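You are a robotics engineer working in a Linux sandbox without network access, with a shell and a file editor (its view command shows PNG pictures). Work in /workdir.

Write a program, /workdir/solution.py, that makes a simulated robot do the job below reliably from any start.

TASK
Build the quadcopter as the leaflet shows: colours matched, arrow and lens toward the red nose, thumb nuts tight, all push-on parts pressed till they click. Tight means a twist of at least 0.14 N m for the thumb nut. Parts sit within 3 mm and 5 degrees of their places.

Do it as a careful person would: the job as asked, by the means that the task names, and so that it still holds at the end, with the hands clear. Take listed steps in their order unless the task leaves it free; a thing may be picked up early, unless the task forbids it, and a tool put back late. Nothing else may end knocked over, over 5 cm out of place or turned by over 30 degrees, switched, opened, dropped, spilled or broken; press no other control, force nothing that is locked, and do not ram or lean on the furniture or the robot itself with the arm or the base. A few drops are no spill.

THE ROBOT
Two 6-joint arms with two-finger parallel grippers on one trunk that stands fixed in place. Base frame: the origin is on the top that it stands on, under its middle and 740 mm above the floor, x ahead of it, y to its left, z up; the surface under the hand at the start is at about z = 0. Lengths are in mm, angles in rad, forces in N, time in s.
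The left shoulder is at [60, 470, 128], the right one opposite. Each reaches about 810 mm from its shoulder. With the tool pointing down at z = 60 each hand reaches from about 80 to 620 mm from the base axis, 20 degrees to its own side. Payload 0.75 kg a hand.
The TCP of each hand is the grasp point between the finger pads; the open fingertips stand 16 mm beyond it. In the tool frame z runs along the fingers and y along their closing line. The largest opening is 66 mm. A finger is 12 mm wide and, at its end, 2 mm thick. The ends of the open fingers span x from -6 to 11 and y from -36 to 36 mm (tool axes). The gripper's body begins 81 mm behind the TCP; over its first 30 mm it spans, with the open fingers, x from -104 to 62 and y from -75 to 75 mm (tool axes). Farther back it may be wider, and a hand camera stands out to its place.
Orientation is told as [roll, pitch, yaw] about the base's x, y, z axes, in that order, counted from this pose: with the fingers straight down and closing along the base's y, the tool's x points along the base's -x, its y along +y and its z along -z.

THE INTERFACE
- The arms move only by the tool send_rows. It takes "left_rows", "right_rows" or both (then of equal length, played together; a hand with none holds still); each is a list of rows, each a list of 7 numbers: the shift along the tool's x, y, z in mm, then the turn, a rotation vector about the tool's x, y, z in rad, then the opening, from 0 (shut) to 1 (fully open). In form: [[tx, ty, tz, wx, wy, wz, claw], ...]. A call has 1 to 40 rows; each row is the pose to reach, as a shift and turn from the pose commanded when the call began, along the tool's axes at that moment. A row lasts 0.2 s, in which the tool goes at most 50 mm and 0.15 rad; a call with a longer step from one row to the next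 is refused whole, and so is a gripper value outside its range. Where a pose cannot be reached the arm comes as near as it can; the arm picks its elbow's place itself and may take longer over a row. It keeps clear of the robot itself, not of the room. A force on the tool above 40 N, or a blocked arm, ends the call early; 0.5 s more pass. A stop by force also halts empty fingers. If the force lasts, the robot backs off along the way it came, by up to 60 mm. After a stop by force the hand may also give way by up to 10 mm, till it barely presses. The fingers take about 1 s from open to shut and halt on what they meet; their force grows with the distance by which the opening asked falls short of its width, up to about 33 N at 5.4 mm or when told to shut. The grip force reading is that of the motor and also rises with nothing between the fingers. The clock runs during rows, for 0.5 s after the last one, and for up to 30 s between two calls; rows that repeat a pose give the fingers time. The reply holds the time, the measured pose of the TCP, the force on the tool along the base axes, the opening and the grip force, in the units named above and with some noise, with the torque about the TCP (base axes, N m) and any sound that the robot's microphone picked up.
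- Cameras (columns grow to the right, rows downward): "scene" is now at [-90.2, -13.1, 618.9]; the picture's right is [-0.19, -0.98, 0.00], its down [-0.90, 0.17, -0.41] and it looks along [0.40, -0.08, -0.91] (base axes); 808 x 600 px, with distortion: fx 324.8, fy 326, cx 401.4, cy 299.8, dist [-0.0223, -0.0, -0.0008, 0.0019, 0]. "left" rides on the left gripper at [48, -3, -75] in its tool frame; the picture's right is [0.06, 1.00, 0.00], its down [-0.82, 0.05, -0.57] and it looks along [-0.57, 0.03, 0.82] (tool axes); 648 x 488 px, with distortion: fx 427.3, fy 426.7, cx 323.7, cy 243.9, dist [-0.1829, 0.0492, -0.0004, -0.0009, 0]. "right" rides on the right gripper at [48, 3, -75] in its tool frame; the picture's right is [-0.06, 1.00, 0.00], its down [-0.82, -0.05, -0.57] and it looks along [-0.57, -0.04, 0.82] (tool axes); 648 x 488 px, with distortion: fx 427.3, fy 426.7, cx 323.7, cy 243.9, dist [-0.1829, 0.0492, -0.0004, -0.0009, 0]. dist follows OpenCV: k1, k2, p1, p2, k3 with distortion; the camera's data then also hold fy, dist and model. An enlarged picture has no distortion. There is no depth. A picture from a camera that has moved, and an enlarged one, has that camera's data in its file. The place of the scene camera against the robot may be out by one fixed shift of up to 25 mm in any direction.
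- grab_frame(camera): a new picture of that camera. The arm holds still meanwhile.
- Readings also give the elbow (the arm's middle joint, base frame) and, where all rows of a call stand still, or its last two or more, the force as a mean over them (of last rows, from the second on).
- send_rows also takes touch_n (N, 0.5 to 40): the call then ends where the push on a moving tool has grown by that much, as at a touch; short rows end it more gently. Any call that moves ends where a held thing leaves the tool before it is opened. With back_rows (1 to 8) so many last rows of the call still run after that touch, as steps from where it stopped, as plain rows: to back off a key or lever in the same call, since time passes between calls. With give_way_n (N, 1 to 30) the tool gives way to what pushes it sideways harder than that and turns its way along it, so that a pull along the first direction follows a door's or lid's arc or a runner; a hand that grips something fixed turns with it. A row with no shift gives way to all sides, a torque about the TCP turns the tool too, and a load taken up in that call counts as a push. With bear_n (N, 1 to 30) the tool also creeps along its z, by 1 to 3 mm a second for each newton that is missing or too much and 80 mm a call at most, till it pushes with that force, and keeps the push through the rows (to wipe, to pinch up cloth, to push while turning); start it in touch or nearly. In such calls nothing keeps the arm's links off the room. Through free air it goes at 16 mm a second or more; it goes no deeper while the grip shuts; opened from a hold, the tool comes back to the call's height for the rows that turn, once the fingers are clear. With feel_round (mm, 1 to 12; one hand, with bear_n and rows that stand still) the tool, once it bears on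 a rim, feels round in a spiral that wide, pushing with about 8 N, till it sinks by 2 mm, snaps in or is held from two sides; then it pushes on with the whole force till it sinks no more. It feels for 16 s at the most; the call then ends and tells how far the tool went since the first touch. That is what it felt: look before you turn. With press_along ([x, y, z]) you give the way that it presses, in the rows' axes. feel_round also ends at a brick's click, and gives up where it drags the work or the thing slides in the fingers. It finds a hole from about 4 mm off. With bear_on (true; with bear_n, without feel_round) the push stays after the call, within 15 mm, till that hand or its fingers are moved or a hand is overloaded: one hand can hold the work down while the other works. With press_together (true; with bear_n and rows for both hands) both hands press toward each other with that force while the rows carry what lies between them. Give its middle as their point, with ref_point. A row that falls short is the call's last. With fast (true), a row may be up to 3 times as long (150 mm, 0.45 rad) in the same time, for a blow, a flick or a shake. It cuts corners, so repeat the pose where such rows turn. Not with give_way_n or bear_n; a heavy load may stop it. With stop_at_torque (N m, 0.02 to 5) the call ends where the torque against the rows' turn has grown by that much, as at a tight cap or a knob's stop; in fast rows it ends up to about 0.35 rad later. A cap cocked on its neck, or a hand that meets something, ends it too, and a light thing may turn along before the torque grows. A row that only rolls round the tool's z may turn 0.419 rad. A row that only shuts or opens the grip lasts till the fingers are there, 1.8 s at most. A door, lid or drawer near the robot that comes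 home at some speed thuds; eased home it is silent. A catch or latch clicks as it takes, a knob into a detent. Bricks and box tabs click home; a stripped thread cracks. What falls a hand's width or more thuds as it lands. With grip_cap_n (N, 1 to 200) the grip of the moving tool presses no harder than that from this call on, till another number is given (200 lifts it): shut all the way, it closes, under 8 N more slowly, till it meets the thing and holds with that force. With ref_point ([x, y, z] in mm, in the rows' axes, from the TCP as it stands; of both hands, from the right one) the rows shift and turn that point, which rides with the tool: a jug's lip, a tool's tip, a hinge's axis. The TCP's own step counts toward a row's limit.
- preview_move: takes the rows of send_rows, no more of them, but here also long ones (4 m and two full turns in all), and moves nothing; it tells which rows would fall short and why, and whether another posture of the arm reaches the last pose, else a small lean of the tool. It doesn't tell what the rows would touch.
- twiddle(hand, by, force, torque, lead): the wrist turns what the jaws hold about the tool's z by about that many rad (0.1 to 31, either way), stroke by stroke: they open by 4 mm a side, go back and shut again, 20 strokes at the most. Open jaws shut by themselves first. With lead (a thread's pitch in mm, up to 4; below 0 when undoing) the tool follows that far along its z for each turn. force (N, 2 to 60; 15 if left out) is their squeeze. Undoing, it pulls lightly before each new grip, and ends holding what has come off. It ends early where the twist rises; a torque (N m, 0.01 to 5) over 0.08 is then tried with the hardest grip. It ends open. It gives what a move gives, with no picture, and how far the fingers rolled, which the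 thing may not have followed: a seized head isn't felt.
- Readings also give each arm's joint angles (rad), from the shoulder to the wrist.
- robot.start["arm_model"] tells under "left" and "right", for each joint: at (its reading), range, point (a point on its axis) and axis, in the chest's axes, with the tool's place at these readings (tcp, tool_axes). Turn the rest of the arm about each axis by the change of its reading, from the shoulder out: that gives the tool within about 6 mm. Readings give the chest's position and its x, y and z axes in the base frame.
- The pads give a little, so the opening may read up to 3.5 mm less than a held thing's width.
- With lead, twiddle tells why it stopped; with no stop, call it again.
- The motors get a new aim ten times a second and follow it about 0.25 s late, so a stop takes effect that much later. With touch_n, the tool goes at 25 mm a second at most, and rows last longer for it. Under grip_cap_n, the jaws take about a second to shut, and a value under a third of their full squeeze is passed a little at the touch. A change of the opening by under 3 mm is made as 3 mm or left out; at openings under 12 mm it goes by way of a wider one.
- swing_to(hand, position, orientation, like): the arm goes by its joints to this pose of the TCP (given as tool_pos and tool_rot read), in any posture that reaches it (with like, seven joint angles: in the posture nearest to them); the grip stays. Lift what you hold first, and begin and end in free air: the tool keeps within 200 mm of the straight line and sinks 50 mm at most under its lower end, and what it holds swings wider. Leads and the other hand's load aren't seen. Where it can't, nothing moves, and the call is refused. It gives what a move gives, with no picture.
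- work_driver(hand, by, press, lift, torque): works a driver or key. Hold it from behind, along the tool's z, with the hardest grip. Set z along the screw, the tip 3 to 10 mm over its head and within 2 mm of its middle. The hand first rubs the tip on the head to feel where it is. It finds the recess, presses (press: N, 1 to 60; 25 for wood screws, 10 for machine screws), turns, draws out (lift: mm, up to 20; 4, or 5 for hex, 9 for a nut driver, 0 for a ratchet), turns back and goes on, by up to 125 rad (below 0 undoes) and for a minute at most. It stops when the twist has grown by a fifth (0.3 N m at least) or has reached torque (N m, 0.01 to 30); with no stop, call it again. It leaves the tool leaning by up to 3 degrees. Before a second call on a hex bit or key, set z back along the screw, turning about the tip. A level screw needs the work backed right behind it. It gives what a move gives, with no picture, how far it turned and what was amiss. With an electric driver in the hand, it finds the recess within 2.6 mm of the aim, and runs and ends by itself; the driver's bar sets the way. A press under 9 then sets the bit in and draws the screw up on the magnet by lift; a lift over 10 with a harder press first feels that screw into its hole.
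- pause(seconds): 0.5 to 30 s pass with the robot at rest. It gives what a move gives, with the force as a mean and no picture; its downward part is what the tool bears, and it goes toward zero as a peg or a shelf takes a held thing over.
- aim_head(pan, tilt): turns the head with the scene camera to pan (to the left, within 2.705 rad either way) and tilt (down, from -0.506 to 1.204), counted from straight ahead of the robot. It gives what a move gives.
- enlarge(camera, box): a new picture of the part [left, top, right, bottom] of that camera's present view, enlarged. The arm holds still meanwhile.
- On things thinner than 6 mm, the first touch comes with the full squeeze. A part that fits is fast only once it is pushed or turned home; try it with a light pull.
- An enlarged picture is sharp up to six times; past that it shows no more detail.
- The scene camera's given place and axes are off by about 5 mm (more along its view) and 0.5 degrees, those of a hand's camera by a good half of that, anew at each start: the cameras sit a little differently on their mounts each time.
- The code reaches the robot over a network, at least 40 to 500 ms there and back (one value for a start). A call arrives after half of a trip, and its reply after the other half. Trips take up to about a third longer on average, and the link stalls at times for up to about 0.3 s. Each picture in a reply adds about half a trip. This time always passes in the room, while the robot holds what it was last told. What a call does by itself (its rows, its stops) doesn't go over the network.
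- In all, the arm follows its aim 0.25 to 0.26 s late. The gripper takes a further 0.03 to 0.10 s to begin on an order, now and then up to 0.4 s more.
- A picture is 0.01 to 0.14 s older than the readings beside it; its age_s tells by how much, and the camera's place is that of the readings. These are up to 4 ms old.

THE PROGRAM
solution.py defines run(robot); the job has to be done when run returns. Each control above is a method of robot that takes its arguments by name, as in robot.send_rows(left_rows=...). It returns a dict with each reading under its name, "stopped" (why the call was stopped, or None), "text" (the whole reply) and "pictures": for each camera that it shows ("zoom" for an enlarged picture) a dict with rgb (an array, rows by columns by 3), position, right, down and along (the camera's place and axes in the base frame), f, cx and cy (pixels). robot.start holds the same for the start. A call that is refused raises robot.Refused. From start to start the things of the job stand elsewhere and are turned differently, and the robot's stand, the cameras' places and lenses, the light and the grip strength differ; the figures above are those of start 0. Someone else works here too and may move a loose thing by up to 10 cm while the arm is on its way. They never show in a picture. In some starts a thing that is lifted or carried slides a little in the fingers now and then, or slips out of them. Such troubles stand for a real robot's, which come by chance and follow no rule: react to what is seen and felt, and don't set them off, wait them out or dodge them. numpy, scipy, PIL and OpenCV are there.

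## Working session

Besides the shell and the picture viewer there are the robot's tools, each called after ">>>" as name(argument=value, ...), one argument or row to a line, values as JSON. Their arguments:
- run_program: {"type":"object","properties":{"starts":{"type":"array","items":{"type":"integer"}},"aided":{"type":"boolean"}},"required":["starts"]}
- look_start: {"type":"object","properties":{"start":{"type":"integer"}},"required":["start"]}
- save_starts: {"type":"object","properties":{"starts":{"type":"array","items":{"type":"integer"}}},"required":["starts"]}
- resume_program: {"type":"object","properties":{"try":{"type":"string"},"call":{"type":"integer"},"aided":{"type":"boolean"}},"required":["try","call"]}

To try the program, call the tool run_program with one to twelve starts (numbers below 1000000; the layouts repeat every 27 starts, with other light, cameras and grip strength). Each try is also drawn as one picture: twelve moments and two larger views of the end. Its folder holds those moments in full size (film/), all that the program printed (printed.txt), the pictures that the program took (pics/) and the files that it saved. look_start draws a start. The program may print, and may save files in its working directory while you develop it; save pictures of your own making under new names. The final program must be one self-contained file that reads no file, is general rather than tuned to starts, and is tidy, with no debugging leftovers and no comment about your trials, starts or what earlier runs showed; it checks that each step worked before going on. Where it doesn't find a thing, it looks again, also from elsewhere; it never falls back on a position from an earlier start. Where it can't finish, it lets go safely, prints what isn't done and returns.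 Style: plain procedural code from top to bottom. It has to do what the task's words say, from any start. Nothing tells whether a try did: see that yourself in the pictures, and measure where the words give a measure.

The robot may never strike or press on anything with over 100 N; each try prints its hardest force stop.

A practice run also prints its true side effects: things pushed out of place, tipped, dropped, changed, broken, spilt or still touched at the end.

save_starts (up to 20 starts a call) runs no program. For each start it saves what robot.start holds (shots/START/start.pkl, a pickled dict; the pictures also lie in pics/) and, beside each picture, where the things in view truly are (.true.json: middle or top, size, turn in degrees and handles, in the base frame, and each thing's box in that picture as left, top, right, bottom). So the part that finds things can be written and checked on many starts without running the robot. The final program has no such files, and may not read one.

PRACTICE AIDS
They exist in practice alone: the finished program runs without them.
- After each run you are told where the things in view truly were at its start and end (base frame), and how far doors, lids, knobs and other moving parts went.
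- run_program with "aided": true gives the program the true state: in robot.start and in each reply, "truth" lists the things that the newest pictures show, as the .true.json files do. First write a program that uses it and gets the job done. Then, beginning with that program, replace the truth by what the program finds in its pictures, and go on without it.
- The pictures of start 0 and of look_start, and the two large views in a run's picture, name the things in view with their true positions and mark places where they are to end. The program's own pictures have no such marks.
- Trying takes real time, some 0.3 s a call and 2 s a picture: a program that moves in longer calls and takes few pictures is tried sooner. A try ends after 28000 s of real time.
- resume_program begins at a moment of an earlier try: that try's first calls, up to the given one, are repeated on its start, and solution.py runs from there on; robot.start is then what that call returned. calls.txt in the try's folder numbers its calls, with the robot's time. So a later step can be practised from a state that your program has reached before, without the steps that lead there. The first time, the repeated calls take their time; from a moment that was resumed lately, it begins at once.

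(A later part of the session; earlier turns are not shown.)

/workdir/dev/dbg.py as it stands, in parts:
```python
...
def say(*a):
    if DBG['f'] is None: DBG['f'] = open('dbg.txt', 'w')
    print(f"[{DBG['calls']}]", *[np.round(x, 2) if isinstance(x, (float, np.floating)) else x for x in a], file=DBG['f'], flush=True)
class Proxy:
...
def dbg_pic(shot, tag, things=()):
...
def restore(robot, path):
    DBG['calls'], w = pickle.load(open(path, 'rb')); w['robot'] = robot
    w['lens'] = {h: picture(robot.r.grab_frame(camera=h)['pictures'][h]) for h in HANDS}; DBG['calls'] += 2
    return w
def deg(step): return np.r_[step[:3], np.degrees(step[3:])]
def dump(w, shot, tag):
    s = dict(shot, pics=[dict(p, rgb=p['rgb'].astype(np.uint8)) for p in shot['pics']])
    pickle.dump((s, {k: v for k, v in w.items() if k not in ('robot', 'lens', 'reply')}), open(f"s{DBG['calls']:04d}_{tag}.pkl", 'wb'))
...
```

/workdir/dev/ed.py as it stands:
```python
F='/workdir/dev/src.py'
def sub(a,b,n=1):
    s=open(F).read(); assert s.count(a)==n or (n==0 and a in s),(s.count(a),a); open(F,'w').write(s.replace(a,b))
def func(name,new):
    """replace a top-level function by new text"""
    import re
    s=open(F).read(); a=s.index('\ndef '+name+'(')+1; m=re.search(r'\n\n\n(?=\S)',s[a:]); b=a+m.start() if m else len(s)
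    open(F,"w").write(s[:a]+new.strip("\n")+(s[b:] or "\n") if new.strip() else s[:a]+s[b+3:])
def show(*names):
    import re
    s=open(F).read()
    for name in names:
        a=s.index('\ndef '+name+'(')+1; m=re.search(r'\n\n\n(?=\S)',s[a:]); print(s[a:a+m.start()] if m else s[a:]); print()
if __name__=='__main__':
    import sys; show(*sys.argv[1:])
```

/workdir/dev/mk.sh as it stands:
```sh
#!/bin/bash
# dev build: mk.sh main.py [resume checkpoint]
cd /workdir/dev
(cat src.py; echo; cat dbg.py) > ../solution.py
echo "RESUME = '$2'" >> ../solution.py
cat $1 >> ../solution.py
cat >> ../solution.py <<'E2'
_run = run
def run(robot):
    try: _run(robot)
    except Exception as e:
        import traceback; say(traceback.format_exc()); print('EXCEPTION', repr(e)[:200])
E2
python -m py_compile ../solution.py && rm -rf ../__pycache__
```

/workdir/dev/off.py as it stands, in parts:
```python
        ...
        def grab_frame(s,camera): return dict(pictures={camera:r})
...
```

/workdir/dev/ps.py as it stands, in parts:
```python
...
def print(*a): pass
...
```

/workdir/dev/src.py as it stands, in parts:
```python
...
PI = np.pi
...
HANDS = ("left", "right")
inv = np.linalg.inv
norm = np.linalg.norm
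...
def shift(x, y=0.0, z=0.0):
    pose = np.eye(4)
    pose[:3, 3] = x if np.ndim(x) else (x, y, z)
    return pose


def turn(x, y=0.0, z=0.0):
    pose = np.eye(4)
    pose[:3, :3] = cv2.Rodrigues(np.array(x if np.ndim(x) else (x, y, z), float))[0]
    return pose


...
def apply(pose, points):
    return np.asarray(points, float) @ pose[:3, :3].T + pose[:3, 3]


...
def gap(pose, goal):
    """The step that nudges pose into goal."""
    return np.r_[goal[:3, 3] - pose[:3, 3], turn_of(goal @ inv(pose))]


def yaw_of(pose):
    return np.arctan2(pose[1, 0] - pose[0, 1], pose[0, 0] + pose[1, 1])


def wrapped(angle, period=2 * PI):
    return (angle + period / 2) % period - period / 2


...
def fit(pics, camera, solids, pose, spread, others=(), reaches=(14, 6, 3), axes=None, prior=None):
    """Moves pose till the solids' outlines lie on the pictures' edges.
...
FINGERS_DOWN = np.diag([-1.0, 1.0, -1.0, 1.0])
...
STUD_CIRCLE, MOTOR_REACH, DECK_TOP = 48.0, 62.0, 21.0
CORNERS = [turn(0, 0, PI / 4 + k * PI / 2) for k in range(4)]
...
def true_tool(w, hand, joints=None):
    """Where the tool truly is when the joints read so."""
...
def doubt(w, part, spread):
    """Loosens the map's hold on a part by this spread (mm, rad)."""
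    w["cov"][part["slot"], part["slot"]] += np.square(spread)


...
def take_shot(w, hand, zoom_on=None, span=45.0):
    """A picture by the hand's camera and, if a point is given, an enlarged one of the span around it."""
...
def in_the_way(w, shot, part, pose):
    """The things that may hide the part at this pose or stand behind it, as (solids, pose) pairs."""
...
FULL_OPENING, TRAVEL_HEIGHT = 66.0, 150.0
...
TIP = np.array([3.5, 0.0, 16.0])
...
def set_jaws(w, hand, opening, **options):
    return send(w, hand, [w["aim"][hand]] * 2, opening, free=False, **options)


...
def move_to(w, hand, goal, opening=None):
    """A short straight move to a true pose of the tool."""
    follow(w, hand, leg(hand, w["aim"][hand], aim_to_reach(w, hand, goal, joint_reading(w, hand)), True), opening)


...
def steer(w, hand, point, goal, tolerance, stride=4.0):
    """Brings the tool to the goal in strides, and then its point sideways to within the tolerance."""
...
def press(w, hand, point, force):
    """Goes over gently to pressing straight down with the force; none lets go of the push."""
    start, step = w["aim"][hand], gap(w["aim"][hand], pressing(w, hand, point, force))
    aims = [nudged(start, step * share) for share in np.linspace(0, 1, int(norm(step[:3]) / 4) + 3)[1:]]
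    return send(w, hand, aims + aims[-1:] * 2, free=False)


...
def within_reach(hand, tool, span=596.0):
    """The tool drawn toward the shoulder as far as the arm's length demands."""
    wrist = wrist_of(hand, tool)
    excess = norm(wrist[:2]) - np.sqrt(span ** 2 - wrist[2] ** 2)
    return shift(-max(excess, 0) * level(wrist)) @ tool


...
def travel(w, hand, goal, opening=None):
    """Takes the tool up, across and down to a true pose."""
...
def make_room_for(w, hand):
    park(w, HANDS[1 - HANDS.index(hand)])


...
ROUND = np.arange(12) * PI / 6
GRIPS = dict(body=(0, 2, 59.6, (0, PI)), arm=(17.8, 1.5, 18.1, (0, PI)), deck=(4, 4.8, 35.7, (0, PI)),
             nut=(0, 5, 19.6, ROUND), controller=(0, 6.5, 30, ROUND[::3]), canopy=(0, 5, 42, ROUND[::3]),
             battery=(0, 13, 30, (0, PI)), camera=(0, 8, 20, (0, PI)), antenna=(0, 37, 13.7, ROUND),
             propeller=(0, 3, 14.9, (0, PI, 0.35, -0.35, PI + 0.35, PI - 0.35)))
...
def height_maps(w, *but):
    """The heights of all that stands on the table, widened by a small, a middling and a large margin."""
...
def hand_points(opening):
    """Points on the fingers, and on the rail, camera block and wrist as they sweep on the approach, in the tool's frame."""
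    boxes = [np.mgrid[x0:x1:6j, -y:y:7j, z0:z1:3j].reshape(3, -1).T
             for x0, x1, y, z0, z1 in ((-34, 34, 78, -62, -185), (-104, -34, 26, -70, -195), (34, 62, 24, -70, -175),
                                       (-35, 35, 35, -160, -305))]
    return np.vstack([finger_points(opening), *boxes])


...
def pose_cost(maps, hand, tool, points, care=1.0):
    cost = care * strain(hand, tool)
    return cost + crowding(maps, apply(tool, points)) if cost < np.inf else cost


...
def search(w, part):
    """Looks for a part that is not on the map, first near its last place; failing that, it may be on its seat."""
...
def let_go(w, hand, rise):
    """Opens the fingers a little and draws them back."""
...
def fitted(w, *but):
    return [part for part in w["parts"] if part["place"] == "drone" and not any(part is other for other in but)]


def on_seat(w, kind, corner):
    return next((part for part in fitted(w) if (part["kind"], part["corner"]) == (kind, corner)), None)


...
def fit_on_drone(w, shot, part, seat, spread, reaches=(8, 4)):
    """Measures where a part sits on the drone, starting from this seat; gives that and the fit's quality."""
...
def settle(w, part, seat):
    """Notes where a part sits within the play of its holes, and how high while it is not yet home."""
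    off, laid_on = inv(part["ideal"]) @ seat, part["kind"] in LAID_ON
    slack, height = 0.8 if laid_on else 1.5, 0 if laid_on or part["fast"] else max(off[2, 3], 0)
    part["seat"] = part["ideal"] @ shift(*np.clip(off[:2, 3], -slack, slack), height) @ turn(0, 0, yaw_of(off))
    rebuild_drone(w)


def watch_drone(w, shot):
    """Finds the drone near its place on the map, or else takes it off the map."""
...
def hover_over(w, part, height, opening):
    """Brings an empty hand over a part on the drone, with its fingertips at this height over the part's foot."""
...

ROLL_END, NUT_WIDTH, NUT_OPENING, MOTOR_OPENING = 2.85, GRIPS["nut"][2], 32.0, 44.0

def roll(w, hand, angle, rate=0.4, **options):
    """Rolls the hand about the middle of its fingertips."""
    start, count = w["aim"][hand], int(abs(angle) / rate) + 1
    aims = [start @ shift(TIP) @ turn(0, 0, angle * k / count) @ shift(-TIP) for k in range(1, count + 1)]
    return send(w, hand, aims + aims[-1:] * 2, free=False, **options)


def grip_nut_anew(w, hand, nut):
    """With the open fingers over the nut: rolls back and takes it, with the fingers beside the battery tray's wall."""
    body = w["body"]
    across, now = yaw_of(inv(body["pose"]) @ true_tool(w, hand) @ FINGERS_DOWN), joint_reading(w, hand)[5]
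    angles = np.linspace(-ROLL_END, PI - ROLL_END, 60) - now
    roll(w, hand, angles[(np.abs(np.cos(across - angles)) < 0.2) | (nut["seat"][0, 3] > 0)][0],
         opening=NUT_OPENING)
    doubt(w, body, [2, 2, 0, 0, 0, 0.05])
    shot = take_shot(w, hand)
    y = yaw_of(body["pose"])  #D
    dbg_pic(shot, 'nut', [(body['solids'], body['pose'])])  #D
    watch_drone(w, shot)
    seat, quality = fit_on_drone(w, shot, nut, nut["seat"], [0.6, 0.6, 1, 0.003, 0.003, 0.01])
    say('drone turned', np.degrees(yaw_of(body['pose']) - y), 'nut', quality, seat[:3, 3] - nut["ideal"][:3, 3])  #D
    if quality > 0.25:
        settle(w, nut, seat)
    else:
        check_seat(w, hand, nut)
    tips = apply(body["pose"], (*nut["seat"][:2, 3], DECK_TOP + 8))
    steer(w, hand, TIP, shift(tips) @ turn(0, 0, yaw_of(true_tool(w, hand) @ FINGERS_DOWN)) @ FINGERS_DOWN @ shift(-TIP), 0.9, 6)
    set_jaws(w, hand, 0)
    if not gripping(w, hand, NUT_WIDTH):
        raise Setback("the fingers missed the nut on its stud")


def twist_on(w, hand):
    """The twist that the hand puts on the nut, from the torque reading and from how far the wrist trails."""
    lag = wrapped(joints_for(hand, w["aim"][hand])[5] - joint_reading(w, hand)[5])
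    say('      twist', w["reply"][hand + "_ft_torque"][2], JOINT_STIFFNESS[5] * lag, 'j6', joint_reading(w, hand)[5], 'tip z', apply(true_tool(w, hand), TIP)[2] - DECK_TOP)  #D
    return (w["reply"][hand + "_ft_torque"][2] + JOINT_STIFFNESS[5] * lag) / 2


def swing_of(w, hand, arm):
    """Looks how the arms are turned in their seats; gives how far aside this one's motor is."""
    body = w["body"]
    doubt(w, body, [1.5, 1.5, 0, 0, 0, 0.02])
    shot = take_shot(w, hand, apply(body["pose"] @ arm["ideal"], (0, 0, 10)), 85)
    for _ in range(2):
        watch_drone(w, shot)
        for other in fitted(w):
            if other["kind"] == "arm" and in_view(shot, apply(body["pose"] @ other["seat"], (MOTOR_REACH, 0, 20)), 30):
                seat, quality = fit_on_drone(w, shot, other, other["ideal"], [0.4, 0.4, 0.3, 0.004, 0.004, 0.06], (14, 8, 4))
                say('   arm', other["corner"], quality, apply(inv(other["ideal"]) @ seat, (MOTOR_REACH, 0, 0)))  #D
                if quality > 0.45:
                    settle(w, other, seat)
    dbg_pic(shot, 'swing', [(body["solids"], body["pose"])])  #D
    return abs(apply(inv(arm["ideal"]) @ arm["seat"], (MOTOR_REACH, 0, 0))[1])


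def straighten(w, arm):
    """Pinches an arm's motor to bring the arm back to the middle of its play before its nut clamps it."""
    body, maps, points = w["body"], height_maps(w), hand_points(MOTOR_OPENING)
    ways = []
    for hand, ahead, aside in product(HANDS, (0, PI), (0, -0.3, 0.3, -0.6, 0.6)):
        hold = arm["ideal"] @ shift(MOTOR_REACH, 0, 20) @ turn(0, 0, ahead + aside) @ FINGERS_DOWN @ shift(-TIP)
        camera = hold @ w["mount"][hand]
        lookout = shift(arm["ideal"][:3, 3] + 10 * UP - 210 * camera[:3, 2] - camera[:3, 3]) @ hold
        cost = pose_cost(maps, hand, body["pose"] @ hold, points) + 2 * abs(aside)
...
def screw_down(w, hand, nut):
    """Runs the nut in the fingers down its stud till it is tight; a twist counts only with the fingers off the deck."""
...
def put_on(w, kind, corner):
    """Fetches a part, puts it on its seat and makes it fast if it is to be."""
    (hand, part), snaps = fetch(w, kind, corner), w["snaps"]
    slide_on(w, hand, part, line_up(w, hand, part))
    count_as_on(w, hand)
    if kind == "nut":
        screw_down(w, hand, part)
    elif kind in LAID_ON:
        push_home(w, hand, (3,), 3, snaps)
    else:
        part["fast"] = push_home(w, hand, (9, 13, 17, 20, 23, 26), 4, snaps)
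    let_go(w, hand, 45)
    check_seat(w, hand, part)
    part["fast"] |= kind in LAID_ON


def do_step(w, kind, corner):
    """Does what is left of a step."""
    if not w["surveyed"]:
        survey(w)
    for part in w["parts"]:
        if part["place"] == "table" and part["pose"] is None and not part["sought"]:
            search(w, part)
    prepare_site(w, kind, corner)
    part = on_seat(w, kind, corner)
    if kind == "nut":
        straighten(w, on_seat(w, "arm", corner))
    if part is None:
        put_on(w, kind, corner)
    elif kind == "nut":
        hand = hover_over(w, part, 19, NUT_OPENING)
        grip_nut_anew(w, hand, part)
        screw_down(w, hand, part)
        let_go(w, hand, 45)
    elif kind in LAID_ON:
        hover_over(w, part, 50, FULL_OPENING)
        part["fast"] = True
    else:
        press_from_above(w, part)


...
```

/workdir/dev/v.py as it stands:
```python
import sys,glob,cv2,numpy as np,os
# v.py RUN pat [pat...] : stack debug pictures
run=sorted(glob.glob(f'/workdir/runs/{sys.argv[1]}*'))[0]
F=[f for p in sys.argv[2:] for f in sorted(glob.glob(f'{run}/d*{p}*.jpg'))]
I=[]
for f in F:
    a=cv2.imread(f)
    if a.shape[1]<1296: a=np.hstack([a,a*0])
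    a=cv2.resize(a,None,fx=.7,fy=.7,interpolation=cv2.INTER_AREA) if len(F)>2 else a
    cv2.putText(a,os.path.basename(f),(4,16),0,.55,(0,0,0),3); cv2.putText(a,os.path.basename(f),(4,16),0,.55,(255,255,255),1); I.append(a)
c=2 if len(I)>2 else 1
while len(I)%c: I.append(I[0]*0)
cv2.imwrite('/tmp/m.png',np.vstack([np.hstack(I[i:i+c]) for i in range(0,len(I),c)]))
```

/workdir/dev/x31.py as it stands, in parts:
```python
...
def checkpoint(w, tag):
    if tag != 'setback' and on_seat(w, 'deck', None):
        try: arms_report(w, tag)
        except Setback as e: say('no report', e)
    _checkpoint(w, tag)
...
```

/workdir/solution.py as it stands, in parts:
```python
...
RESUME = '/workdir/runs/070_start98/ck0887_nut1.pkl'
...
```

```bash
cd /workdir/dev; cat > xl2.py <<'E'
def truth_yaws(w, tag):
    if 'truth' not in w['robot'].start: return
    r = w['robot'].grab_frame(camera='scene')
    T = r['truth']; b = [x for x in T if x['name'] == 'drone body']
    if not b: say('TRUTH', tag, 'no body'); return
    b = b[0]; yaw = b['yaw'] - 90; out = ['  - '] * 4
    mid = np.array(b['centre'][:2]) - 17.5 * np.array([np.cos(np.radians(yaw)), np.sin(np.radians(yaw))])
    for x in T:
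        d = np.array(x['centre'][:2]) - mid
        if x['name'] == 'motor arm' and norm(d) < 90:
            for c in range(4):
                a = yaw + np.degrees(yaw_of(CORNERS[c]))
                if abs((np.degrees(np.arctan2(d[1], d[0])) - a + 180) % 360 - 180) < 20: out[c] = '%4.0f' % ((x['yaw'] - a + 90) % 180 - 90)
    deck = [(x['yaw'] - b['yaw'] + 90) % 180 - 90 for x in T if x['name'] == 'top deck']
    say('TRUTH', tag, ' '.join(out), 'deck', deck, 'body', mid.round(1), yaw)
def top_yaws(w, tag):
    body = w['body']; ways = []; maps = height_maps(w)
    for yaw in ROUND:
        cam = shift(*body['pose'][:2, 3], 300) @ turn(0, 0, yaw) @ turn(PI, 0, 0)
        for h in HANDS:
            tool = cam @ inv(w['mount'][h]); q = abs(wrapped(4 * (yaw_of(inv(body['pose']) @ cam) - PI / 4)))
            ways.append((pose_cost(maps, h, tool, hand_points(66)) + 0 * q, h, tool))
    c, hand, tool = min(ways, key=lambda v: v[0])
    make_room_for(w, hand); travel(w, hand, tool, FULL_OPENING)
    shot = take_shot(w, hand, body['pose'][:3, 3], 125)
    watch_drone(w, shot)
    dump(w, shot, 'top')
    others = [*((o['solids'], body['pose'] @ o['seat']) for o in fitted(w)), *in_the_way(w, shot, body, body['pose'])]
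    bare, q, n, _ = fit(shot['pics'], shot['camera'], body['bare'], body['pose'], [1, 1, 0.3, 0.003, 0.003, 0.05], others, (8, 5, 3))
    out = []
    for c in range(4):
        arm = on_seat(w, 'arm', c)
        if arm is None: continue
        seat, qa = fit_on_drone(w, shot, arm, arm['ideal'], [0.5, 0.5, 0.3, 0.004, 0.004, 0.06], (14, 8, 4))
        off = inv(bare @ arm['ideal']) @ body['pose'] @ seat
        out.append('%4.1f/%4.1fmm' % (np.degrees(yaw_of(off)), apply(off, (62, 0, 0))[1]))
    deck = on_seat(w, 'deck', None); d = np.nan
    if deck:
        seat, qd = fit_on_drone(w, shot, deck, deck['ideal'], [1, 1, 0.3, 0.004, 0.004, 0.06], (8, 4)); d = np.degrees(yaw_of(inv(bare) @ body['pose'] @ seat))
    say('SEEN ', tag, ' '.join(out), 'deck', d, 'bare q', q, n, 'vs map', np.degrees(yaw_of(inv(body['pose']) @ bare)))
    dbg_pic(shot, 'top', [(body['bare'], bare)])
    truth_yaws(w, tag)
E
cat > x34.py <<'E'
exec(open('/workdir/dev/xl2.py').read())
def pinch(w, corner, aside):
    arm = on_seat(w, 'arm', corner)
    body, maps, points = w["body"], height_maps(w), hand_points(MOTOR_OPENING)
    ways = []
    for hand, ahead, a in product(HANDS, (0, PI), (0, -0.3, 0.3, -0.6, 0.6)):
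        hold = arm["seat"] @ shift(MOTOR_REACH, aside, 20) @ turn(0, 0, ahead + a) @ FINGERS_DOWN @ shift(-TIP)
        ways.append((pose_cost(maps, hand, body["pose"] @ hold, points) + 2 * abs(a), hand, hold))
    cost, hand, hold = min(ways, key=lambda way: way[0])
    make_room_for(w, hand)
    travel(w, hand, shift(0, 0, 50) @ body["pose"] @ hold, MOTOR_OPENING)
    move_to(w, hand, shift(0, 0, 25) @ body["pose"] @ hold)
    shot = take_shot(w, hand, apply(body["pose"] @ arm["seat"], (MOTOR_REACH - 10, 0, 20)), 45)
    watch_drone(w, shot)
    steer(w, hand, TIP, body["pose"] @ hold, 0.5, 4)
    set_jaws(w, hand, 0)
    let_go(w, hand, 45)
    doubt(w, body, [2, 2, 0, 0, 0, 0.03])
def run(robot):
    robot = Proxy(robot)
    w = restore(robot, RESUME)
    top_yaws(w, 'resume')
    for corner, aside in ((2, 3), (2, 3), (3, -3), (3, -3), (0, -3), (1, -3)):
        pinch(w, corner, aside)
        top_yaws(w, f'{corner}:{aside}')
E
./mk.sh x34.py /workdir/runs/070_start98/ck0887_nut1.pkl
```

```text
(no output)
```

>>> resume_program(
  try="070_start98",
  call=887,
  aided=true,
)

```text
start 98: the program ran to its end; ended at 1481 s after 148 calls; force stops 0; side effects: none; picture: runs/073_start98/film.png
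truly, at the start (base frame, mm): drone body middle [439.0, 195.0, 15.0], turned -105.0 degrees; motor arm middle [166.0, 174.0, 19.0], turned 116.0 degrees; motor arm middle [217.0, 384.0, 19.0], turned 113.0 degrees; motor arm middle [282.0, 244.0, 19.0], turned 107.0 degrees; motor arm middle [359.0, 335.0, 19.0], turned 87.0 degrees; top deck middle [480.0, 370.0, 7.0], turned 54.0 degrees; flight controller middle [308.0, 50.0, 7.0], turned -35.0 degrees; canopy middle [241.0, -155.0, 12.0], turned -42.0 degrees; battery pack middle [352.0, -322.0, 13.0], turned -118.0 degrees; drone camera middle [433.0, -464.0, 11.0], turned 156.0 degrees; antenna middle [266.0, 125.0, 8.0], turned 13.0 degrees; propeller middle [226.0, -262.0, 9.0], turned 62.0 degrees; propeller middle [151.0, -98.0, 9.0], turned 132.0 degrees; propeller middle [387.0, -95.0, 9.0], turned 178.0 degrees; propeller middle [353.0, -57.0, 9.0], turned 6.0 degrees; thumb nut middle [435.0, 28.0, 7.0], turned 11.0 degrees
truly, at the end (base frame, mm): drone body middle [271.0, -13.0, 15.0], turned 98.0 degrees; motor arm middle [189.0, 33.0, 22.0], turned 145.0 degrees; motor arm middle [204.0, -78.0, 22.0], turned -130.0 degrees; motor arm middle [319.0, -63.0, 22.0], turned -35.0 degrees; motor arm middle [301.0, 50.0, 22.0], turned 55.0 degrees; top deck middle [236.0, -18.0, 24.0], turned 97.0 degrees; canopy middle [241.0, -155.0, 12.0], turned -42.0 degrees; battery pack middle [352.0, -322.0, 13.0], turned -118.0 degrees; drone camera middle [433.0, -464.0, 11.0], turned 156.0 degrees; antenna middle [266.0, 125.0, 8.0], turned 13.0 degrees; propeller middle [226.0, -262.0, 9.0], turned 62.0 degrees; propeller middle [389.0, -221.0, 9.0], turned 179.0 degrees; propeller middle [111.0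, -219.0, 9.0], turned 89.0 degrees; thumb nut middle [435.0, 28.0, 7.0], turned 11.0 degrees; thumb nut middle [283.0, 23.0, 27.0], turned 21.0 degrees; thumb nut middle [215.0, 14.0, 27.0], turned -60.0 degrees
```

```bash
cd /workdir/runs/073_start98; grep "SEEN\|TRUTH" dbg.txt | cut -c1-170; ls d*top*; cd /workdir/dev; python v.py 073_start98 0893_top 0915_top; python - <<'E'
import re
src=open('/workdir/dev/src.py').read()
print(re.search(r'CORNERS = .*',src).group(0))
E
```

```text
[892] SEEN  resume  2.9/ 3.0mm  2.1/ 2.5mm -2.5/-2.5mm  2.6/ 2.9mm deck -0.03 bare q 0.47 297 vs map -0.92
[893] TRUTH resume    2    2   -3    2 deck [-1.0] body [252.7 -10.4] 8.0
[916] SEEN  2:3  2.8/ 2.9mm  2.1/ 2.5mm -2.3/-2.5mm  2.6/ 2.9mm deck -0.01 bare q 0.48 302 vs map -0.94
[917] TRUTH 2:3    2    2   -3    2 deck [0.0] body [253.8 -11. ] 10.0
[941] SEEN  2:3  2.6/ 2.8mm  2.0/ 2.4mm -2.3/-2.4mm  2.5/ 2.8mm deck -0.04 bare q 0.49 293 vs map -0.91
[942] TRUTH 2:3    2    2   -3    2 deck [0.0] body [252.9 -12.6] 12.0
[961] SEEN  3:-3  2.7/ 2.8mm  2.1/ 2.4mm -2.2/-2.4mm  2.6/ 2.8mm deck -0.01 bare q 0.49 304 vs map -0.95
[962] TRUTH 3:-3    2    2   -3    2 deck [-1.0] body [251.8 -13.3] 11.0
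[985] SEEN  3:-3  2.7/ 2.8mm  2.1/ 2.6mm -2.2/-2.2mm  2.6/ 2.7mm deck 0.0 bare q 0.5 293 vs map -0.97
[986] TRUTH 3:-3    3    2   -2    3 deck [0.0] body [252.7 -13.7] 9.0
[1007] SEEN  0:-3  2.6/ 2.8mm  2.0/ 2.4mm -2.2/-2.3mm  2.5/ 2.7mm deck -0.01 bare q 0.47 303 vs map -0.94
[1008] TRUTH 0:-3    3    3   -2    3 deck [0.0] body [252.7 -15.4] 8.0
[1034] SEEN  1:-3  2.7/ 2.8mm  2.2/ 2.5mm -2.2/-2.3mm  2.5/ 2.8mm deck 0.0 bare q 0.46 304 vs map -0.95
[1035] TRUTH 1:-3    2    2   -3    2 deck [-1.0] body [253.7 -15.4] 8.0
d0892_top.jpg
d0916_top.jpg
d0941_top.jpg
d0961_top.jpg
d0985_top.jpg
d1007_top.jpg
d1034_top.jpg
CORNERS = [turn(0, 0, PI / 4 + k * PI / 2) for k in range(4)]Traceback (most recent call last):
  File "/workdir/dev/v.py", line 13, in <module>
    cv2.imwrite('/tmp/m.png',np.vstack([np.hstack(I[i:i+c]) for i in range(0,len(I),c)]))
                             ~~~~~~~~~^^^^^^^^^^^^^^^^^^^^^^^^^^^^^^^^^^^^^^^^^^^^^^^^^^
    return _nx.concatenate(arrs, 0, dtype=dtype, casting=casting)
           ~~~~~~~~~~~~~~~^^^^^^^^^^^^^^^^^^^^^^^^^^^^^^^^^^^^^^^
ValueError: need at least one array to concatenate
```

```bash
cd /workdir/dev; sed -i 's/for corner, aside in .*:$/for corner, aside in ((2, -3), (2, 3), (3, -3), (1, -3), (0, -3)):/' x34.py; ./mk.sh x34.py /workdir/runs/070_start98/ck0653_nut0.pkl
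```

```text
(no output)
```

>>> resume_program(
  try="070_start98",
  call=653,
  aided=true,
)

```text
start 98: the program ran to its end; ended at 1085 s after 118 calls; force stops 0; side effects: none; picture: runs/074_start98/film.png
truly, at the start (base frame, mm): drone body middle [439.0, 195.0, 15.0], turned -105.0 degrees; motor arm middle [166.0, 174.0, 19.0], turned 116.0 degrees; motor arm middle [217.0, 384.0, 19.0], turned 113.0 degrees; motor arm middle [282.0, 244.0, 19.0], turned 107.0 degrees; motor arm middle [359.0, 335.0, 19.0], turned 87.0 degrees; top deck middle [480.0, 370.0, 7.0], turned 54.0 degrees; flight controller middle [308.0, 50.0, 7.0], turned -35.0 degrees; canopy middle [241.0, -155.0, 12.0], turned -42.0 degrees; battery pack middle [352.0, -322.0, 13.0], turned -118.0 degrees; drone camera middle [433.0, -464.0, 11.0], turned 156.0 degrees; antenna middle [266.0, 125.0, 8.0], turned 13.0 degrees; propeller middle [226.0, -262.0, 9.0], turned 62.0 degrees; propeller middle [151.0, -98.0, 9.0], turned 132.0 degrees; propeller middle [387.0, -95.0, 9.0], turned 178.0 degrees; propeller middle [353.0, -57.0, 9.0], turned 6.0 degrees; thumb nut middle [435.0, 28.0, 7.0], turned 11.0 degrees
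truly, at the end (base frame, mm): drone body middle [266.0, -14.0, 15.0], turned 83.0 degrees; motor arm middle [198.0, 50.0, 22.0], turned 131.0 degrees; motor arm middle [187.0, -63.0, 22.0], turned -139.0 degrees; motor arm middle [300.0, -75.0, 22.0], turned -49.0 degrees; motor arm middle [311.0, 39.0, 22.0], turned 41.0 degrees; top deck middle [231.0, -10.0, 24.0], turned 83.0 degrees; canopy middle [241.0, -155.0, 12.0], turned -42.0 degrees; battery pack middle [352.0, -322.0, 13.0], turned -118.0 degrees; drone camera middle [433.0, -464.0, 11.0], turned 156.0 degrees; antenna middle [266.0, 125.0, 8.0], turned 13.0 degrees; propeller middle [226.0, -262.0, 9.0], turned 62.0 degrees; propeller middle [389.0, -221.0, 9.0], turned 179.0 degrees; propeller middle [111.0, -219.0, 9.0], turned 89.0 degrees; thumb nut middle [286.0, 18.0, 27.0], turned 6.0 degrees; quadcopter leaflet middle [644.0, 30.0, 133.0], turned -90.0 degrees
```

```bash
cd /workdir/runs/074_start98; grep "SEEN\|TRUTH" dbg.txt | cut -c1-170; cd /workdir/dev; ./mk.sh x34.py /workdir/runs/070_start98/ck0512_deckNone.pkl
```

```text
[658] SEEN  resume  2.8/ 3.0mm  2.5/ 2.9mm -0.3/-0.3mm  2.8/ 3.1mm deck 0.01 bare q 0.46 321 vs map -0.95
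[659] TRUTH resume    3    3    0    3 deck [0.0] body [248.5 -11.8] -4.0
[682] SEEN  2:-3  2.8/ 2.9mm  2.6/ 2.9mm -2.6/-2.8mm  2.7/ 3.0mm deck 0.01 bare q 0.45 327 vs map -1.04
[683] TRUTH 2:-3    3    3   -2    3 deck [0.0] body [248.5 -11.8] -4.0
[707] SEEN  2:3  2.8/ 2.9mm  2.6/ 2.9mm -0.2/ 0.1mm  2.7/ 3.0mm deck 0.01 bare q 0.48 316 vs map -0.87
[708] TRUTH 2:3    3    3    0    3 deck [0.0] body [248.5 -11.8] -4.0
[726] SEEN  3:-3  2.9/ 3.0mm  2.5/ 3.0mm  1.6/ 2.0mm  2.6/ 2.9mm deck 0.01 bare q 0.48 323 vs map -1.2
[727] TRUTH 3:-3    3    3    2    3 deck [0.0] body [248.6 -12.5] -5.0
[749] SEEN  1:-3  2.8/ 3.0mm  2.5/ 2.9mm  2.1/ 2.6mm  2.8/ 3.0mm deck 0.02 bare q 0.48 326 vs map -1.22
[750] TRUTH 1:-3    3    3    2    3 deck [0.0] body [248.6 -11.2] -6.0
[770] SEEN  0:-3  2.9/ 2.9mm  2.4/ 2.7mm  2.3/ 2.9mm  2.8/ 3.0mm deck -0.02 bare q 0.46 322 vs map -1.17
[771] TRUTH 0:-3    3    3    3    3 deck [0.0] body [248.6 -11.9] -7.0
```

>>> resume_program(
  try="070_start98",
  call=512,
  aided=true,
)

```text
start 98: the program ran to its end; ended at 833 s after 120 calls; force stops 0; side effects: none; picture: runs/075_start98/film.png
truly, at the start (base frame, mm): drone body middle [439.0, 195.0, 15.0], turned -105.0 degrees; motor arm middle [166.0, 174.0, 19.0], turned 116.0 degrees; motor arm middle [217.0, 384.0, 19.0], turned 113.0 degrees; motor arm middle [282.0, 244.0, 19.0], turned 107.0 degrees; motor arm middle [359.0, 335.0, 19.0], turned 87.0 degrees; top deck middle [480.0, 370.0, 7.0], turned 54.0 degrees; flight controller middle [308.0, 50.0, 7.0], turned -35.0 degrees; canopy middle [241.0, -155.0, 12.0], turned -42.0 degrees; battery pack middle [352.0, -322.0, 13.0], turned -118.0 degrees; drone camera middle [433.0, -464.0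, 11.0], turned 156.0 degrees; antenna middle [266.0, 125.0, 8.0], turned 13.0 degrees; propeller middle [226.0, -262.0, 9.0], turned 62.0 degrees; propeller middle [151.0, -98.0, 9.0], turned 132.0 degrees; propeller middle [387.0, -95.0, 9.0], turned 178.0 degrees; propeller middle [353.0, -57.0, 9.0], turned 6.0 degrees; thumb nut middle [435.0, 28.0, 7.0], turned 11.0 degrees
truly, at the end (base frame, mm): drone body middle [267.0, -17.0, 15.0], turned 90.0 degrees; motor arm middle [193.0, 41.0, 22.0], turned 134.0 degrees; motor arm middle [194.0, -75.0, 22.0], turned -132.0 degrees; motor arm middle [307.0, -75.0, 22.0], turned -47.0 degrees; motor arm middle [308.0, 39.0, 22.0], turned 43.0 degrees; top deck middle [233.0, -17.0, 24.0], turned 90.0 degrees; canopy middle [241.0, -155.0, 12.0], turned -42.0 degrees; battery pack middle [352.0, -322.0, 13.0], turned -118.0 degrees; drone camera middle [433.0, -464.0, 11.0], turned 156.0 degrees; antenna middle [266.0, 125.0, 8.0], turned 13.0 degrees; propeller middle [226.0, -262.0, 9.0], turned 62.0 degrees; propeller middle [389.0, -221.0, 9.0], turned 179.0 degrees; propeller middle [111.0, -219.0, 9.0], turned 89.0 degrees; thumb nut middle [435.0, 28.0, 7.0], turned 11.0 degrees; quadcopter leaflet middle [644.0, 30.0, 133.0], turned -90.0 degrees
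```

```bash
cd /workdir/runs/075_start98; grep "SEEN\|TRUTH" dbg.txt | cut -c1-170
```

```text
[517] SEEN  resume  1.1/ 0.9mm  0.7/ 0.8mm -0.1/-0.1mm  0.5/ 0.2mm deck 0.01 bare q 0.49 324 vs map -0.09
[518] TRUTH resume    1    1    0    0 deck [0.0] body [250.5 -17. ] 0.0
[544] SEEN  2:-3  1.3/ 1.1mm  0.9/ 1.1mm -2.7/-2.8mm  0.6/ 0.4mm deck 0.09 bare q 0.48 331 vs map -0.23
[545] TRUTH 2:-3    1    1   -3    0 deck [0.0] body [249.5 -17. ] 0.0
[570] SEEN  2:3  1.3/ 1.2mm  0.9/ 1.1mm  2.5/ 3.0mm  0.8/ 0.4mm deck 0.16 bare q 0.49 325 vs map -0.3
[571] TRUTH 2:3    1    1    3    0 deck [0.0] body [249.5 -17. ] 0.0
[589] SEEN  3:-3  1.3/ 1.1mm  0.9/ 1.0mm  2.3/ 2.8mm -2.2/-2.5mm deck 0.13 bare q 0.5 329 vs map -0.34
[590] TRUTH 3:-3    1    1    3   -2 deck [0.0] body [249.5 -17. ] 0.0
[610] SEEN  1:-3  1.3/ 1.1mm -1.4/-1.4mm  2.4/ 3.0mm -2.2/-2.4mm deck 0.25 bare q 0.52 318 vs map -0.32
[611] TRUTH 1:-3    1   -1    3   -2 deck [0.0] body [249.5 -17. ] 0.0
[631] SEEN  0:-3 -1.8/-2.4mm -1.5/-1.7mm  2.4/ 2.7mm -2.5/-2.9mm deck 0.27 bare q 0.51 326 vs map 0.74
[632] TRUTH 0:-3   -2   -1    3   -2 deck [0.0] body [249.5 -17. ] 0.0
```

```bash
cd /workdir/dev; python - <<'E'
from ed import *
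func('swing_of', '''def swings(w, hand, arms):
    """Looks down on the drone; gives how far aside the motors of these arms are from where the bare body wants them."""
    body = w["body"]
    doubt(w, body, [1.5, 1.5, 0, 0, 0, 0.02])
    shot = take_shot(w, hand, body["pose"][:3, 3], 125)
    watch_drone(w, shot)
    parts = [(part["solids"], body["pose"] @ part["seat"]) for part in fitted(w)]
    bare = fit(shot["pics"], shot["camera"], body["bare"], body["pose"], [1, 1, 0.3, 0.003, 0.003, 0.05],
               parts + in_the_way(w, shot, body, body["pose"]), (8, 5, 3))[0]
    found = [(arm, *fit_on_drone(w, shot, arm, arm["ideal"], [0.5, 0.5, 0.3, 0.004, 0.004, 0.06], (14, 8, 4)))
             for arm in fitted(w) if arm["kind"] == "arm"]
    for arm, seat, quality in found:
        if quality > 0.4:
            settle(w, arm, inv(bare) @ body["pose"] @ seat)
    say('ARMS', *['%4.1f (%.1f)' % (apply(inv(arm["ideal"]) @ arm["seat"], (MOTOR_REACH, 0, 0))[1], q) for arm, _, q in found], 'bare', deg(gap(body["pose"], bare)))  #D
    body["pose"] = bare
    dbg_pic(shot, 'swing', [(body["solids"], body["pose"])])  #D
    return np.array([apply(inv(arm["ideal"]) @ arm["seat"], (MOTOR_REACH, 0, 0))[1] for arm in arms])
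''')
func('straighten', '''def look_down_on(w, arms):
    """Brings a camera over the drone's middle; gives the swings of these arms."""
    body, maps = w["body"], height_maps(w)
    ways = [(hand, body["pose"] @ shift(0, 0, 300) @ turn(PI, 0, yaw) @ inv(w["mount"][hand]))
            for hand in HANDS for yaw in np.arange(16) * PI / 8]
    hand, tool = min(ways, key=lambda way: pose_cost(maps, *way, hand_points(FULL_OPENING)))
    make_room_for(w, hand)
    travel(w, hand, within_reach(hand, tool), FULL_OPENING)
    return swings(w, hand, arms)


def swing_arm(w, arm, aside):
    """Pinches a loose arm's motor so that it comes to stand this far aside of its place."""
    body, maps, points = w["body"], height_maps(w), hand_points(MOTOR_OPENING)
    ways = [(hand, arm["ideal"] @ shift(MOTOR_REACH, aside, 20) @ turn(0, 0, ahead + askew) @ FINGERS_DOWN @ shift(-TIP), askew)
            for hand, ahead, askew in product(HANDS, (0, PI), (0, -0.3, 0.3, -0.6, 0.6))]
    costs = [pose_cost(maps, hand, body["pose"] @ hold, points) + 2 * abs(askew) for hand, hold, askew in ways]
    if min(costs) == np.inf:
        return
    hand, hold, _ = ways[np.argmin(costs)]
    make_room_for(w, hand)
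    travel(w, hand, shift(0, 0, 50) @ body["pose"] @ hold, MOTOR_OPENING)
    move_to(w, hand, shift(0, 0, 25) @ body["pose"] @ hold)
    shot = take_shot(w, hand, apply(body["pose"] @ arm["seat"], (MOTOR_REACH - 10, 0, 20)), 45)
    watch_drone(w, shot)
    dbg_pic(shot, 'motor', [(body["solids"], body["pose"])])  #D
    steer(w, hand, TIP, body["pose"] @ hold, 0.5, 4)
    set_jaws(w, hand, 0)
    say('pinched', arm["corner"], aside, w["reply"][hand + "_opening"], deg(gap(true_tool(w, hand), body["pose"] @ hold)))  #D
    let_go(w, hand, 45)
    settle(w, arm, arm["ideal"] @ turn(0, 0, aside / MOTOR_REACH))


def ease_nut(w, nut):
    """Undoes a tight nut just so far that the arms under the deck come free."""
    hand = hover_over(w, nut, 19, NUT_OPENING)
    grip_nut_anew(w, hand, nut, EASING - ROLL_END)
    press(w, hand, TIP, 12)
    nut["fast"] = False
    for _ in range(6):  #D
        roll(w, hand, -EASING / 6, 0.1); twist_on(w, hand)  #D
    press(w, hand, TIP, 0)
    let_go(w, hand, 45)


def tighten(w, nut):
    hand = hover_over(w, nut, 19, NUT_OPENING)
    grip_nut_anew(w, hand, nut)
    screw_down(w, hand, nut)
    let_go(w, hand, 45)
''')
sub('def grip_nut_anew(w, hand, nut):', 'def grip_nut_anew(w, hand, nut, least=-ROLL_END):')
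sub('np.linspace(-ROLL_END, PI - ROLL_END, 60) - now', 'np.linspace(least, least + PI, 60) - now')
sub('''ROLL_END, NUT_WIDTH, NUT_OPENING, MOTOR_OPENING = 2.85, GRIPS["nut"][2], 32.0, 44.0''', '''ROLL_END, EASING, NUT_WIDTH, NUT_OPENING, MOTOR_OPENING = 2.85, 1.2, GRIPS["nut"][2], 32.0, 44.0''')
sub('''    if kind == "nut":
        straighten(w, on_seat(w, "arm", corner))
''', '')
sub('''        hand = hover_over(w, part, 19, NUT_OPENING)
        grip_nut_anew(w, hand, part)
        screw_down(w, hand, part)
        let_go(w, hand, 45)
    elif''', '''        tighten(w, part)
    elif''')
E
cat > x35.py <<'E'
exec(open('/workdir/dev/xl2.py').read())
def run(robot):
    robot = Proxy(robot)
    w = restore(robot, RESUME)
    arms = [on_seat(w, 'arm', c) for c in range(4)]; nut = on_seat(w, 'nut', 0)
    look_down_on(w, arms); truth_yaws(w, 'start')
    for _ in range(2):
        ease_nut(w, nut)
        look_down_on(w, arms); truth_yaws(w, 'eased')
        for c in (0, 1, 3): swing_arm(w, arms[c], 0)
        look_down_on(w, arms); truth_yaws(w, 'straight')
        checkpoint(w, 'straight')
        tighten(w, nut)
        look_down_on(w, arms); truth_yaws(w, 'tight')
E
./mk.sh x35.py /workdir/runs/070_start98/ck0653_nut0.pkl
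```

```text
(no output)
```

>>> resume_program(
  try="070_start98",
  call=653,
  aided=true,
)

```text
start 98: the program ran to its end; ended at 1291 s after 246 calls; force stops 0; side effects: none; picture: runs/076_start98/film.png
truly, at the start (base frame, mm): drone body middle [439.0, 195.0, 15.0], turned -105.0 degrees; motor arm middle [166.0, 174.0, 19.0], turned 116.0 degrees; motor arm middle [217.0, 384.0, 19.0], turned 113.0 degrees; motor arm middle [282.0, 244.0, 19.0], turned 107.0 degrees; motor arm middle [359.0, 335.0, 19.0], turned 87.0 degrees; top deck middle [480.0, 370.0, 7.0], turned 54.0 degrees; flight controller middle [308.0, 50.0, 7.0], turned -35.0 degrees; canopy middle [241.0, -155.0, 12.0], turned -42.0 degrees; battery pack middle [352.0, -322.0, 13.0], turned -118.0 degrees; drone camera middle [433.0, -464.0, 11.0], turned 156.0 degrees; antenna middle [266.0, 125.0, 8.0], turned 13.0 degrees; propeller middle [226.0, -262.0, 9.0], turned 62.0 degrees; propeller middle [151.0, -98.0, 9.0], turned 132.0 degrees; propeller middle [387.0, -95.0, 9.0], turned 178.0 degrees; propeller middle [353.0, -57.0, 9.0], turned 6.0 degrees; thumb nut middle [435.0, 28.0, 7.0], turned 11.0 degrees
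truly, at the end (base frame, mm): drone body middle [267.0, -14.0, 15.0], turned 87.0 degrees; motor arm middle [194.0, 45.0, 22.0], turned 135.0 degrees; motor arm middle [189.0, -66.0, 22.0], turned -140.0 degrees; motor arm middle [305.0, -73.0, 22.0], turned -46.0 degrees; motor arm middle [308.0, 42.0, 22.0], turned 45.0 degrees; top deck middle [231.0, -13.0, 24.0], turned 87.0 degrees; flight controller middle [212.0, 239.0, 7.0], turned 90.0 degrees; canopy middle [241.0, -155.0, 12.0], turned -42.0 degrees; battery pack middle [352.0, -322.0, 13.0], turned -118.0 degrees; drone camera middle [433.0, -464.0, 11.0], turned 156.0 degrees; antenna middle [266.0, 125.0, 8.0], turned 13.0 degrees; propeller middle [226.0, -262.0, 9.0], turned 62.0 degrees; propeller middle [389.0, -221.0, 9.0], turned 179.0 degrees; propeller middle [111.0, -219.0, 9.0], turned 89.0 degrees; thumb nut middle [435.0, 28.0, 7.0], turned 11.0 degrees; thumb nut middle [285.0, 19.0, 27.0], turned 3.0 degrees
```

```bash
cd /workdir/runs/076_start98; grep "ARMS\|TRUTH\|twist\|pinched\|STROKE\|Error\|Setback" dbg.txt | cut -c1-170
```

```text
[658] ARMS  2.9 (0.9)  3.1 (0.9)  3.0 (0.7) -0.4 (0.7) bare [ 0.57 -0.35  0.11 -0.01 -0.01 -0.9 ]
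[659] TRUTH start    3    3    0    3 deck [0.0] body [248.5 -11.8] -4.0
[677]       twist 0.03 0.03 j6 -1.84 tip z 5.21
[678]       twist -0.16 -0.13 j6 -2.02 tip z 4.48
[679]       twist -0.09 -0.1 j6 -2.22 tip z 4.48
[680]       twist -0.07 -0.08 j6 -2.43 tip z 4.45
[681]       twist 0.0 -0.0 j6 -2.64 tip z 4.44
[682]       twist -0.03 -0.02 j6 -2.84 tip z 4.52
[690] ARMS  2.7 (0.8)  3.0 (0.8)  2.9 (0.7) -0.7 (0.7) bare [ 0.12  0.08  0.09  0.   -0.01  0.08]
[691] TRUTH eased    2    2   -1    3 deck [0.0] body [248.5 -12.1] -3.0
[705] pinched 0 0 24.4 [-0.23 -0.23  2.1  -0.06  0.11 -0.07]
[723] pinched 1 0 24.1 [-0.15 -0.04  0.14  0.17 -0.05  0.14]
[744] pinched 3 0 24.4 [-0.59 -0.42 -0.28  0.32 -0.24  0.17]
[750] ARMS  0.5 (0.9)  1.7 (0.8)  2.8 (0.7)  0.4 (0.7) bare [-0.07 -0.07  0.09 -0.   -0.   -0.4 ]
[751] TRUTH straight    2    0    0    1 deck [0.0] body [248.5 -12.8] -4.0
[769]       twist -0.04 0.14 j6 -2.05 tip z 6.75
[770]       twist 0.19 0.5 j6 -1.99 tip z 6.56
[771]       twist 0.19 0.51 j6 -1.89 tip z 6.44
[773] STROKE 0 twist 0.35 True height -0.0
[780] ARMS  0.3 (0.9)  1.8 (0.8)  2.7 (0.7)  0.0 (0.7) bare [ 0.1  -0.04  0.03 -0.   -0.    0.07]
[781] TRUTH tight    3    1    1    2 deck [0.0] body [248.5 -11.8] -4.0
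[799]       twist 0.02 -0.04 j6 -1.83 tip z 6.25
[800]       twist -0.09 -0.21 j6 -2.01 tip z 5.03
[801]       twist -0.06 -0.11 j6 -2.22 tip z 5.02
[802]       twist -0.07 -0.08 j6 -2.43 tip z 5.11
[803]       twist -0.06 -0.12 j6 -2.63 tip z 4.89
[804]       twist -0.01 -0.08 j6 -2.83 tip z 4.88
[812] ARMS  0.1 (0.9)  1.6 (0.8)  2.6 (0.7) -0.1 (0.7) bare [ 0.09  0.    0.06  0.   -0.01  0.05]
[813] TRUTH eased    3    1    0    2 deck [0.0] body [248.5 -11.8] -4.0
[828] pinched 0 0 24.4 [-0.01  0.24  0.81  0.11  0.05 -0.02]
[843] pinched 1 0 24.4 [-0.04  0.93  0.64 -0.43 -0.11  0.14]
[860] pinched 3 0 24.4 [ 0.13 -0.68  0.43  0.28 -0.41  0.14]
[866] ARMS  2.5 (0.9)  1.4 (0.8)  2.5 (0.7)  2.1 (0.7) bare [ 0.27  0.4   0.09 -0.01 -0.01 -0.87]
[867] TRUTH straight    2    2    2    1 deck [0.0] body [248.6 -12.5] -5.0
[887]       twist -0.05 0.09 j6 -1.86 tip z 7.62
[888]       twist 0.26 0.5 j6 -1.8 tip z 7.03
[889]       twist 0.33 0.57 j6 -1.7 tip z 6.92
[891] STROKE 0 twist 0.38 True height 0.33
[898] ARMS  2.5 (0.9)  1.4 (0.8)  2.4 (0.7) -2.7 (0.7) bare [ 0.19  0.05  0.04 -0.    0.01  0.07]
[899] TRUTH tight    3    3   -2    2 deck [0.0] body [249.5 -13.1] -3.0
```

```bash
cd /workdir/dev; python - <<'E'
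from ed import *
sub('= 2.85, 1.2, GRIPS', '= 2.85, 2.2, GRIPS')
sub('''             for arm in fitted(w) if arm["kind"] == "arm"]
    for arm, seat''', '''             for arm in (on_seat(w, "arm", corner) for corner in range(4))]
    for arm, seat''')
sub('''    for _ in range(6):  #D
        roll(w, hand, -EASING / 6, 0.1); twist_on(w, hand)  #D
''', '''    roll(w, hand, -EASING, 0.15)
''')
E
./mk.sh x35.py /workdir/runs/070_start98/ck0653_nut0.pkl
```

```text
(no output)
```

>>> resume_program(
  try="070_start98",
  call=653,
  aided=true,
)

```text
start 98: the program ran to its end; ended at 1289 s after 242 calls; force stops 0; side effects: none; picture: runs/077_start98/film.png
truly, at the start (base frame, mm): drone body middle [439.0, 195.0, 15.0], turned -105.0 degrees; motor arm middle [166.0, 174.0, 19.0], turned 116.0 degrees; motor arm middle [217.0, 384.0, 19.0], turned 113.0 degrees; motor arm middle [282.0, 244.0, 19.0], turned 107.0 degrees; motor arm middle [359.0, 335.0, 19.0], turned 87.0 degrees; top deck middle [480.0, 370.0, 7.0], turned 54.0 degrees; flight controller middle [308.0, 50.0, 7.0], turned -35.0 degrees; canopy middle [241.0, -155.0, 12.0], turned -42.0 degrees; battery pack middle [352.0, -322.0, 13.0], turned -118.0 degrees; drone camera middle [433.0, -464.0, 11.0], turned 156.0 degrees; antenna middle [266.0, 125.0, 8.0], turned 13.0 degrees; propeller middle [226.0, -262.0, 9.0], turned 62.0 degrees; propeller middle [151.0, -98.0, 9.0], turned 132.0 degrees; propeller middle [387.0, -95.0, 9.0], turned 178.0 degrees; propeller middle [353.0, -57.0, 9.0], turned 6.0 degrees; thumb nut middle [435.0, 28.0, 7.0], turned 11.0 degrees
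truly, at the end (base frame, mm): drone body middle [266.0, -12.0, 15.0], turned 89.0 degrees; motor arm middle [194.0, 47.0, 22.0], turned 134.0 degrees; motor arm middle [190.0, -66.0, 22.0], turned -139.0 degrees; motor arm middle [305.0, -71.0, 22.0], turned -47.0 degrees; motor arm middle [307.0, 44.0, 22.0], turned 44.0 degrees; top deck middle [231.0, -11.0, 24.0], turned 89.0 degrees; flight controller middle [212.0, 239.0, 7.0], turned 90.0 degrees; canopy middle [241.0, -155.0, 12.0], turned -42.0 degrees; battery pack middle [352.0, -322.0, 13.0], turned -118.0 degrees; drone camera middle [433.0, -464.0, 11.0], turned 156.0 degrees; antenna middle [266.0, 125.0, 8.0], turned 13.0 degrees; propeller middle [226.0, -262.0, 9.0], turned 62.0 degrees; propeller middle [389.0, -221.0, 9.0], turned 179.0 degrees; propeller middle [111.0, -219.0, 9.0], turned 89.0 degrees; thumb nut middle [435.0, 28.0, 7.0], turned 11.0 degrees; thumb nut middle [284.0, 22.0, 27.0], turned 12.0 degrees
```

```bash
cd /workdir/runs/077_start98; grep "ARMS\|TRUTH\|twist\|pinched\|STROKE\|Error\|Setback" dbg.txt | cut -c1-170
```

```text
[658] ARMS  3.1 (0.7)  3.0 (0.9) -0.3 (0.7)  3.1 (0.8) bare [ 0.58 -0.37  0.1   0.   -0.   -0.92]
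[659] TRUTH start    3    3    0    3 deck [0.0] body [248.5 -11.8] -4.0
[691] ARMS  2.4 (0.7)  2.4 (0.9) -0.9 (0.7)  2.1 (0.8) bare [0.22 0.18 0.08 0.01 0.01 0.33]
[692] TRUTH eased    2    2   -1    2 deck [0.0] body [249.5 -12.1] -3.0
[706] pinched 0 0 24.4 [-0.05  0.21  1.11 -0.28  0.09 -0.01]
[721] pinched 1 0 24.4 [-0.07  0.11  0.2   0.01  0.04  0.15]
[738] pinched 3 0 24.4 [-0.52 -0.58  0.01  0.43 -0.1  -0.1 ]
[744] ARMS  0.7 (0.7)  0.4 (0.8) -1.0 (0.7)  0.8 (0.8) bare [ 0.18  0.07  0.06  0.    0.   -0.15]
[745] TRUTH straight    0    0   -1    1 deck [0.0] body [249.5 -12.1] -3.0
[767]       twist -0.04 0.11 j6 -0.78 tip z 8.06
[768]       twist 0.19 0.47 j6 -0.72 tip z 7.86
[769]       twist 0.21 0.48 j6 -0.62 tip z 7.77
[771] STROKE 0 twist 0.33 True height 0.22
[778] ARMS  0.8 (0.7)  0.5 (0.9) -1.5 (0.7)  0.8 (0.8) bare [0.15 0.02 0.08 0.01 0.   0.03]
[779] TRUTH tight    1    1   -1    1 deck [0.0] body [249.5 -12.1] -3.0
[805] ARMS  0.4 (0.7)  0.3 (0.8) -1.4 (0.7)  0.3 (0.8) bare [0.12 0.22 0.06 0.01 0.02 0.1 ]
[806] TRUTH eased    1    1   -1    1 deck [0.0] body [249.5 -12.1] -3.0
[820] pinched 0 0 24.4 [ 0.7  -1.27  1.41 -0.1  -0.31  0.33]
[835] pinched 1 0 24.4 [-0.32  1.27  0.15 -0.31  0.17  0.03]
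[854] pinched 3 0 24.4 [-0.11 -0.16  0.79  0.32 -0.28 -0.17]
[860] ARMS  0.9 (0.7)  0.8 (0.9) -1.4 (0.7)  0.2 (0.8) bare [ 0.23  0.18  0.11  0.   -0.   -0.21]
[861] TRUTH straight    1    1   -1    0 deck [1.0] body [249.5 -12.1] -3.0
[883]       twist -0.05 0.13 j6 -0.8 tip z 6.69
[884]       twist 0.2 0.49 j6 -0.73 tip z 6.38
[885]       twist 0.24 0.47 j6 -0.63 tip z 6.08
[887] STROKE 0 twist 0.35 True height 0.52
[894] ARMS  0.1 (0.7) -0.2 (0.9) -2.6 (0.7) -0.4 (0.8) bare [ 0.1  -0.09  0.05  0.01  0.02  0.38]
[895] TRUTH tight    0    0   -3   -1 deck [0.0] body [248.5 -11.7] -1.0
```

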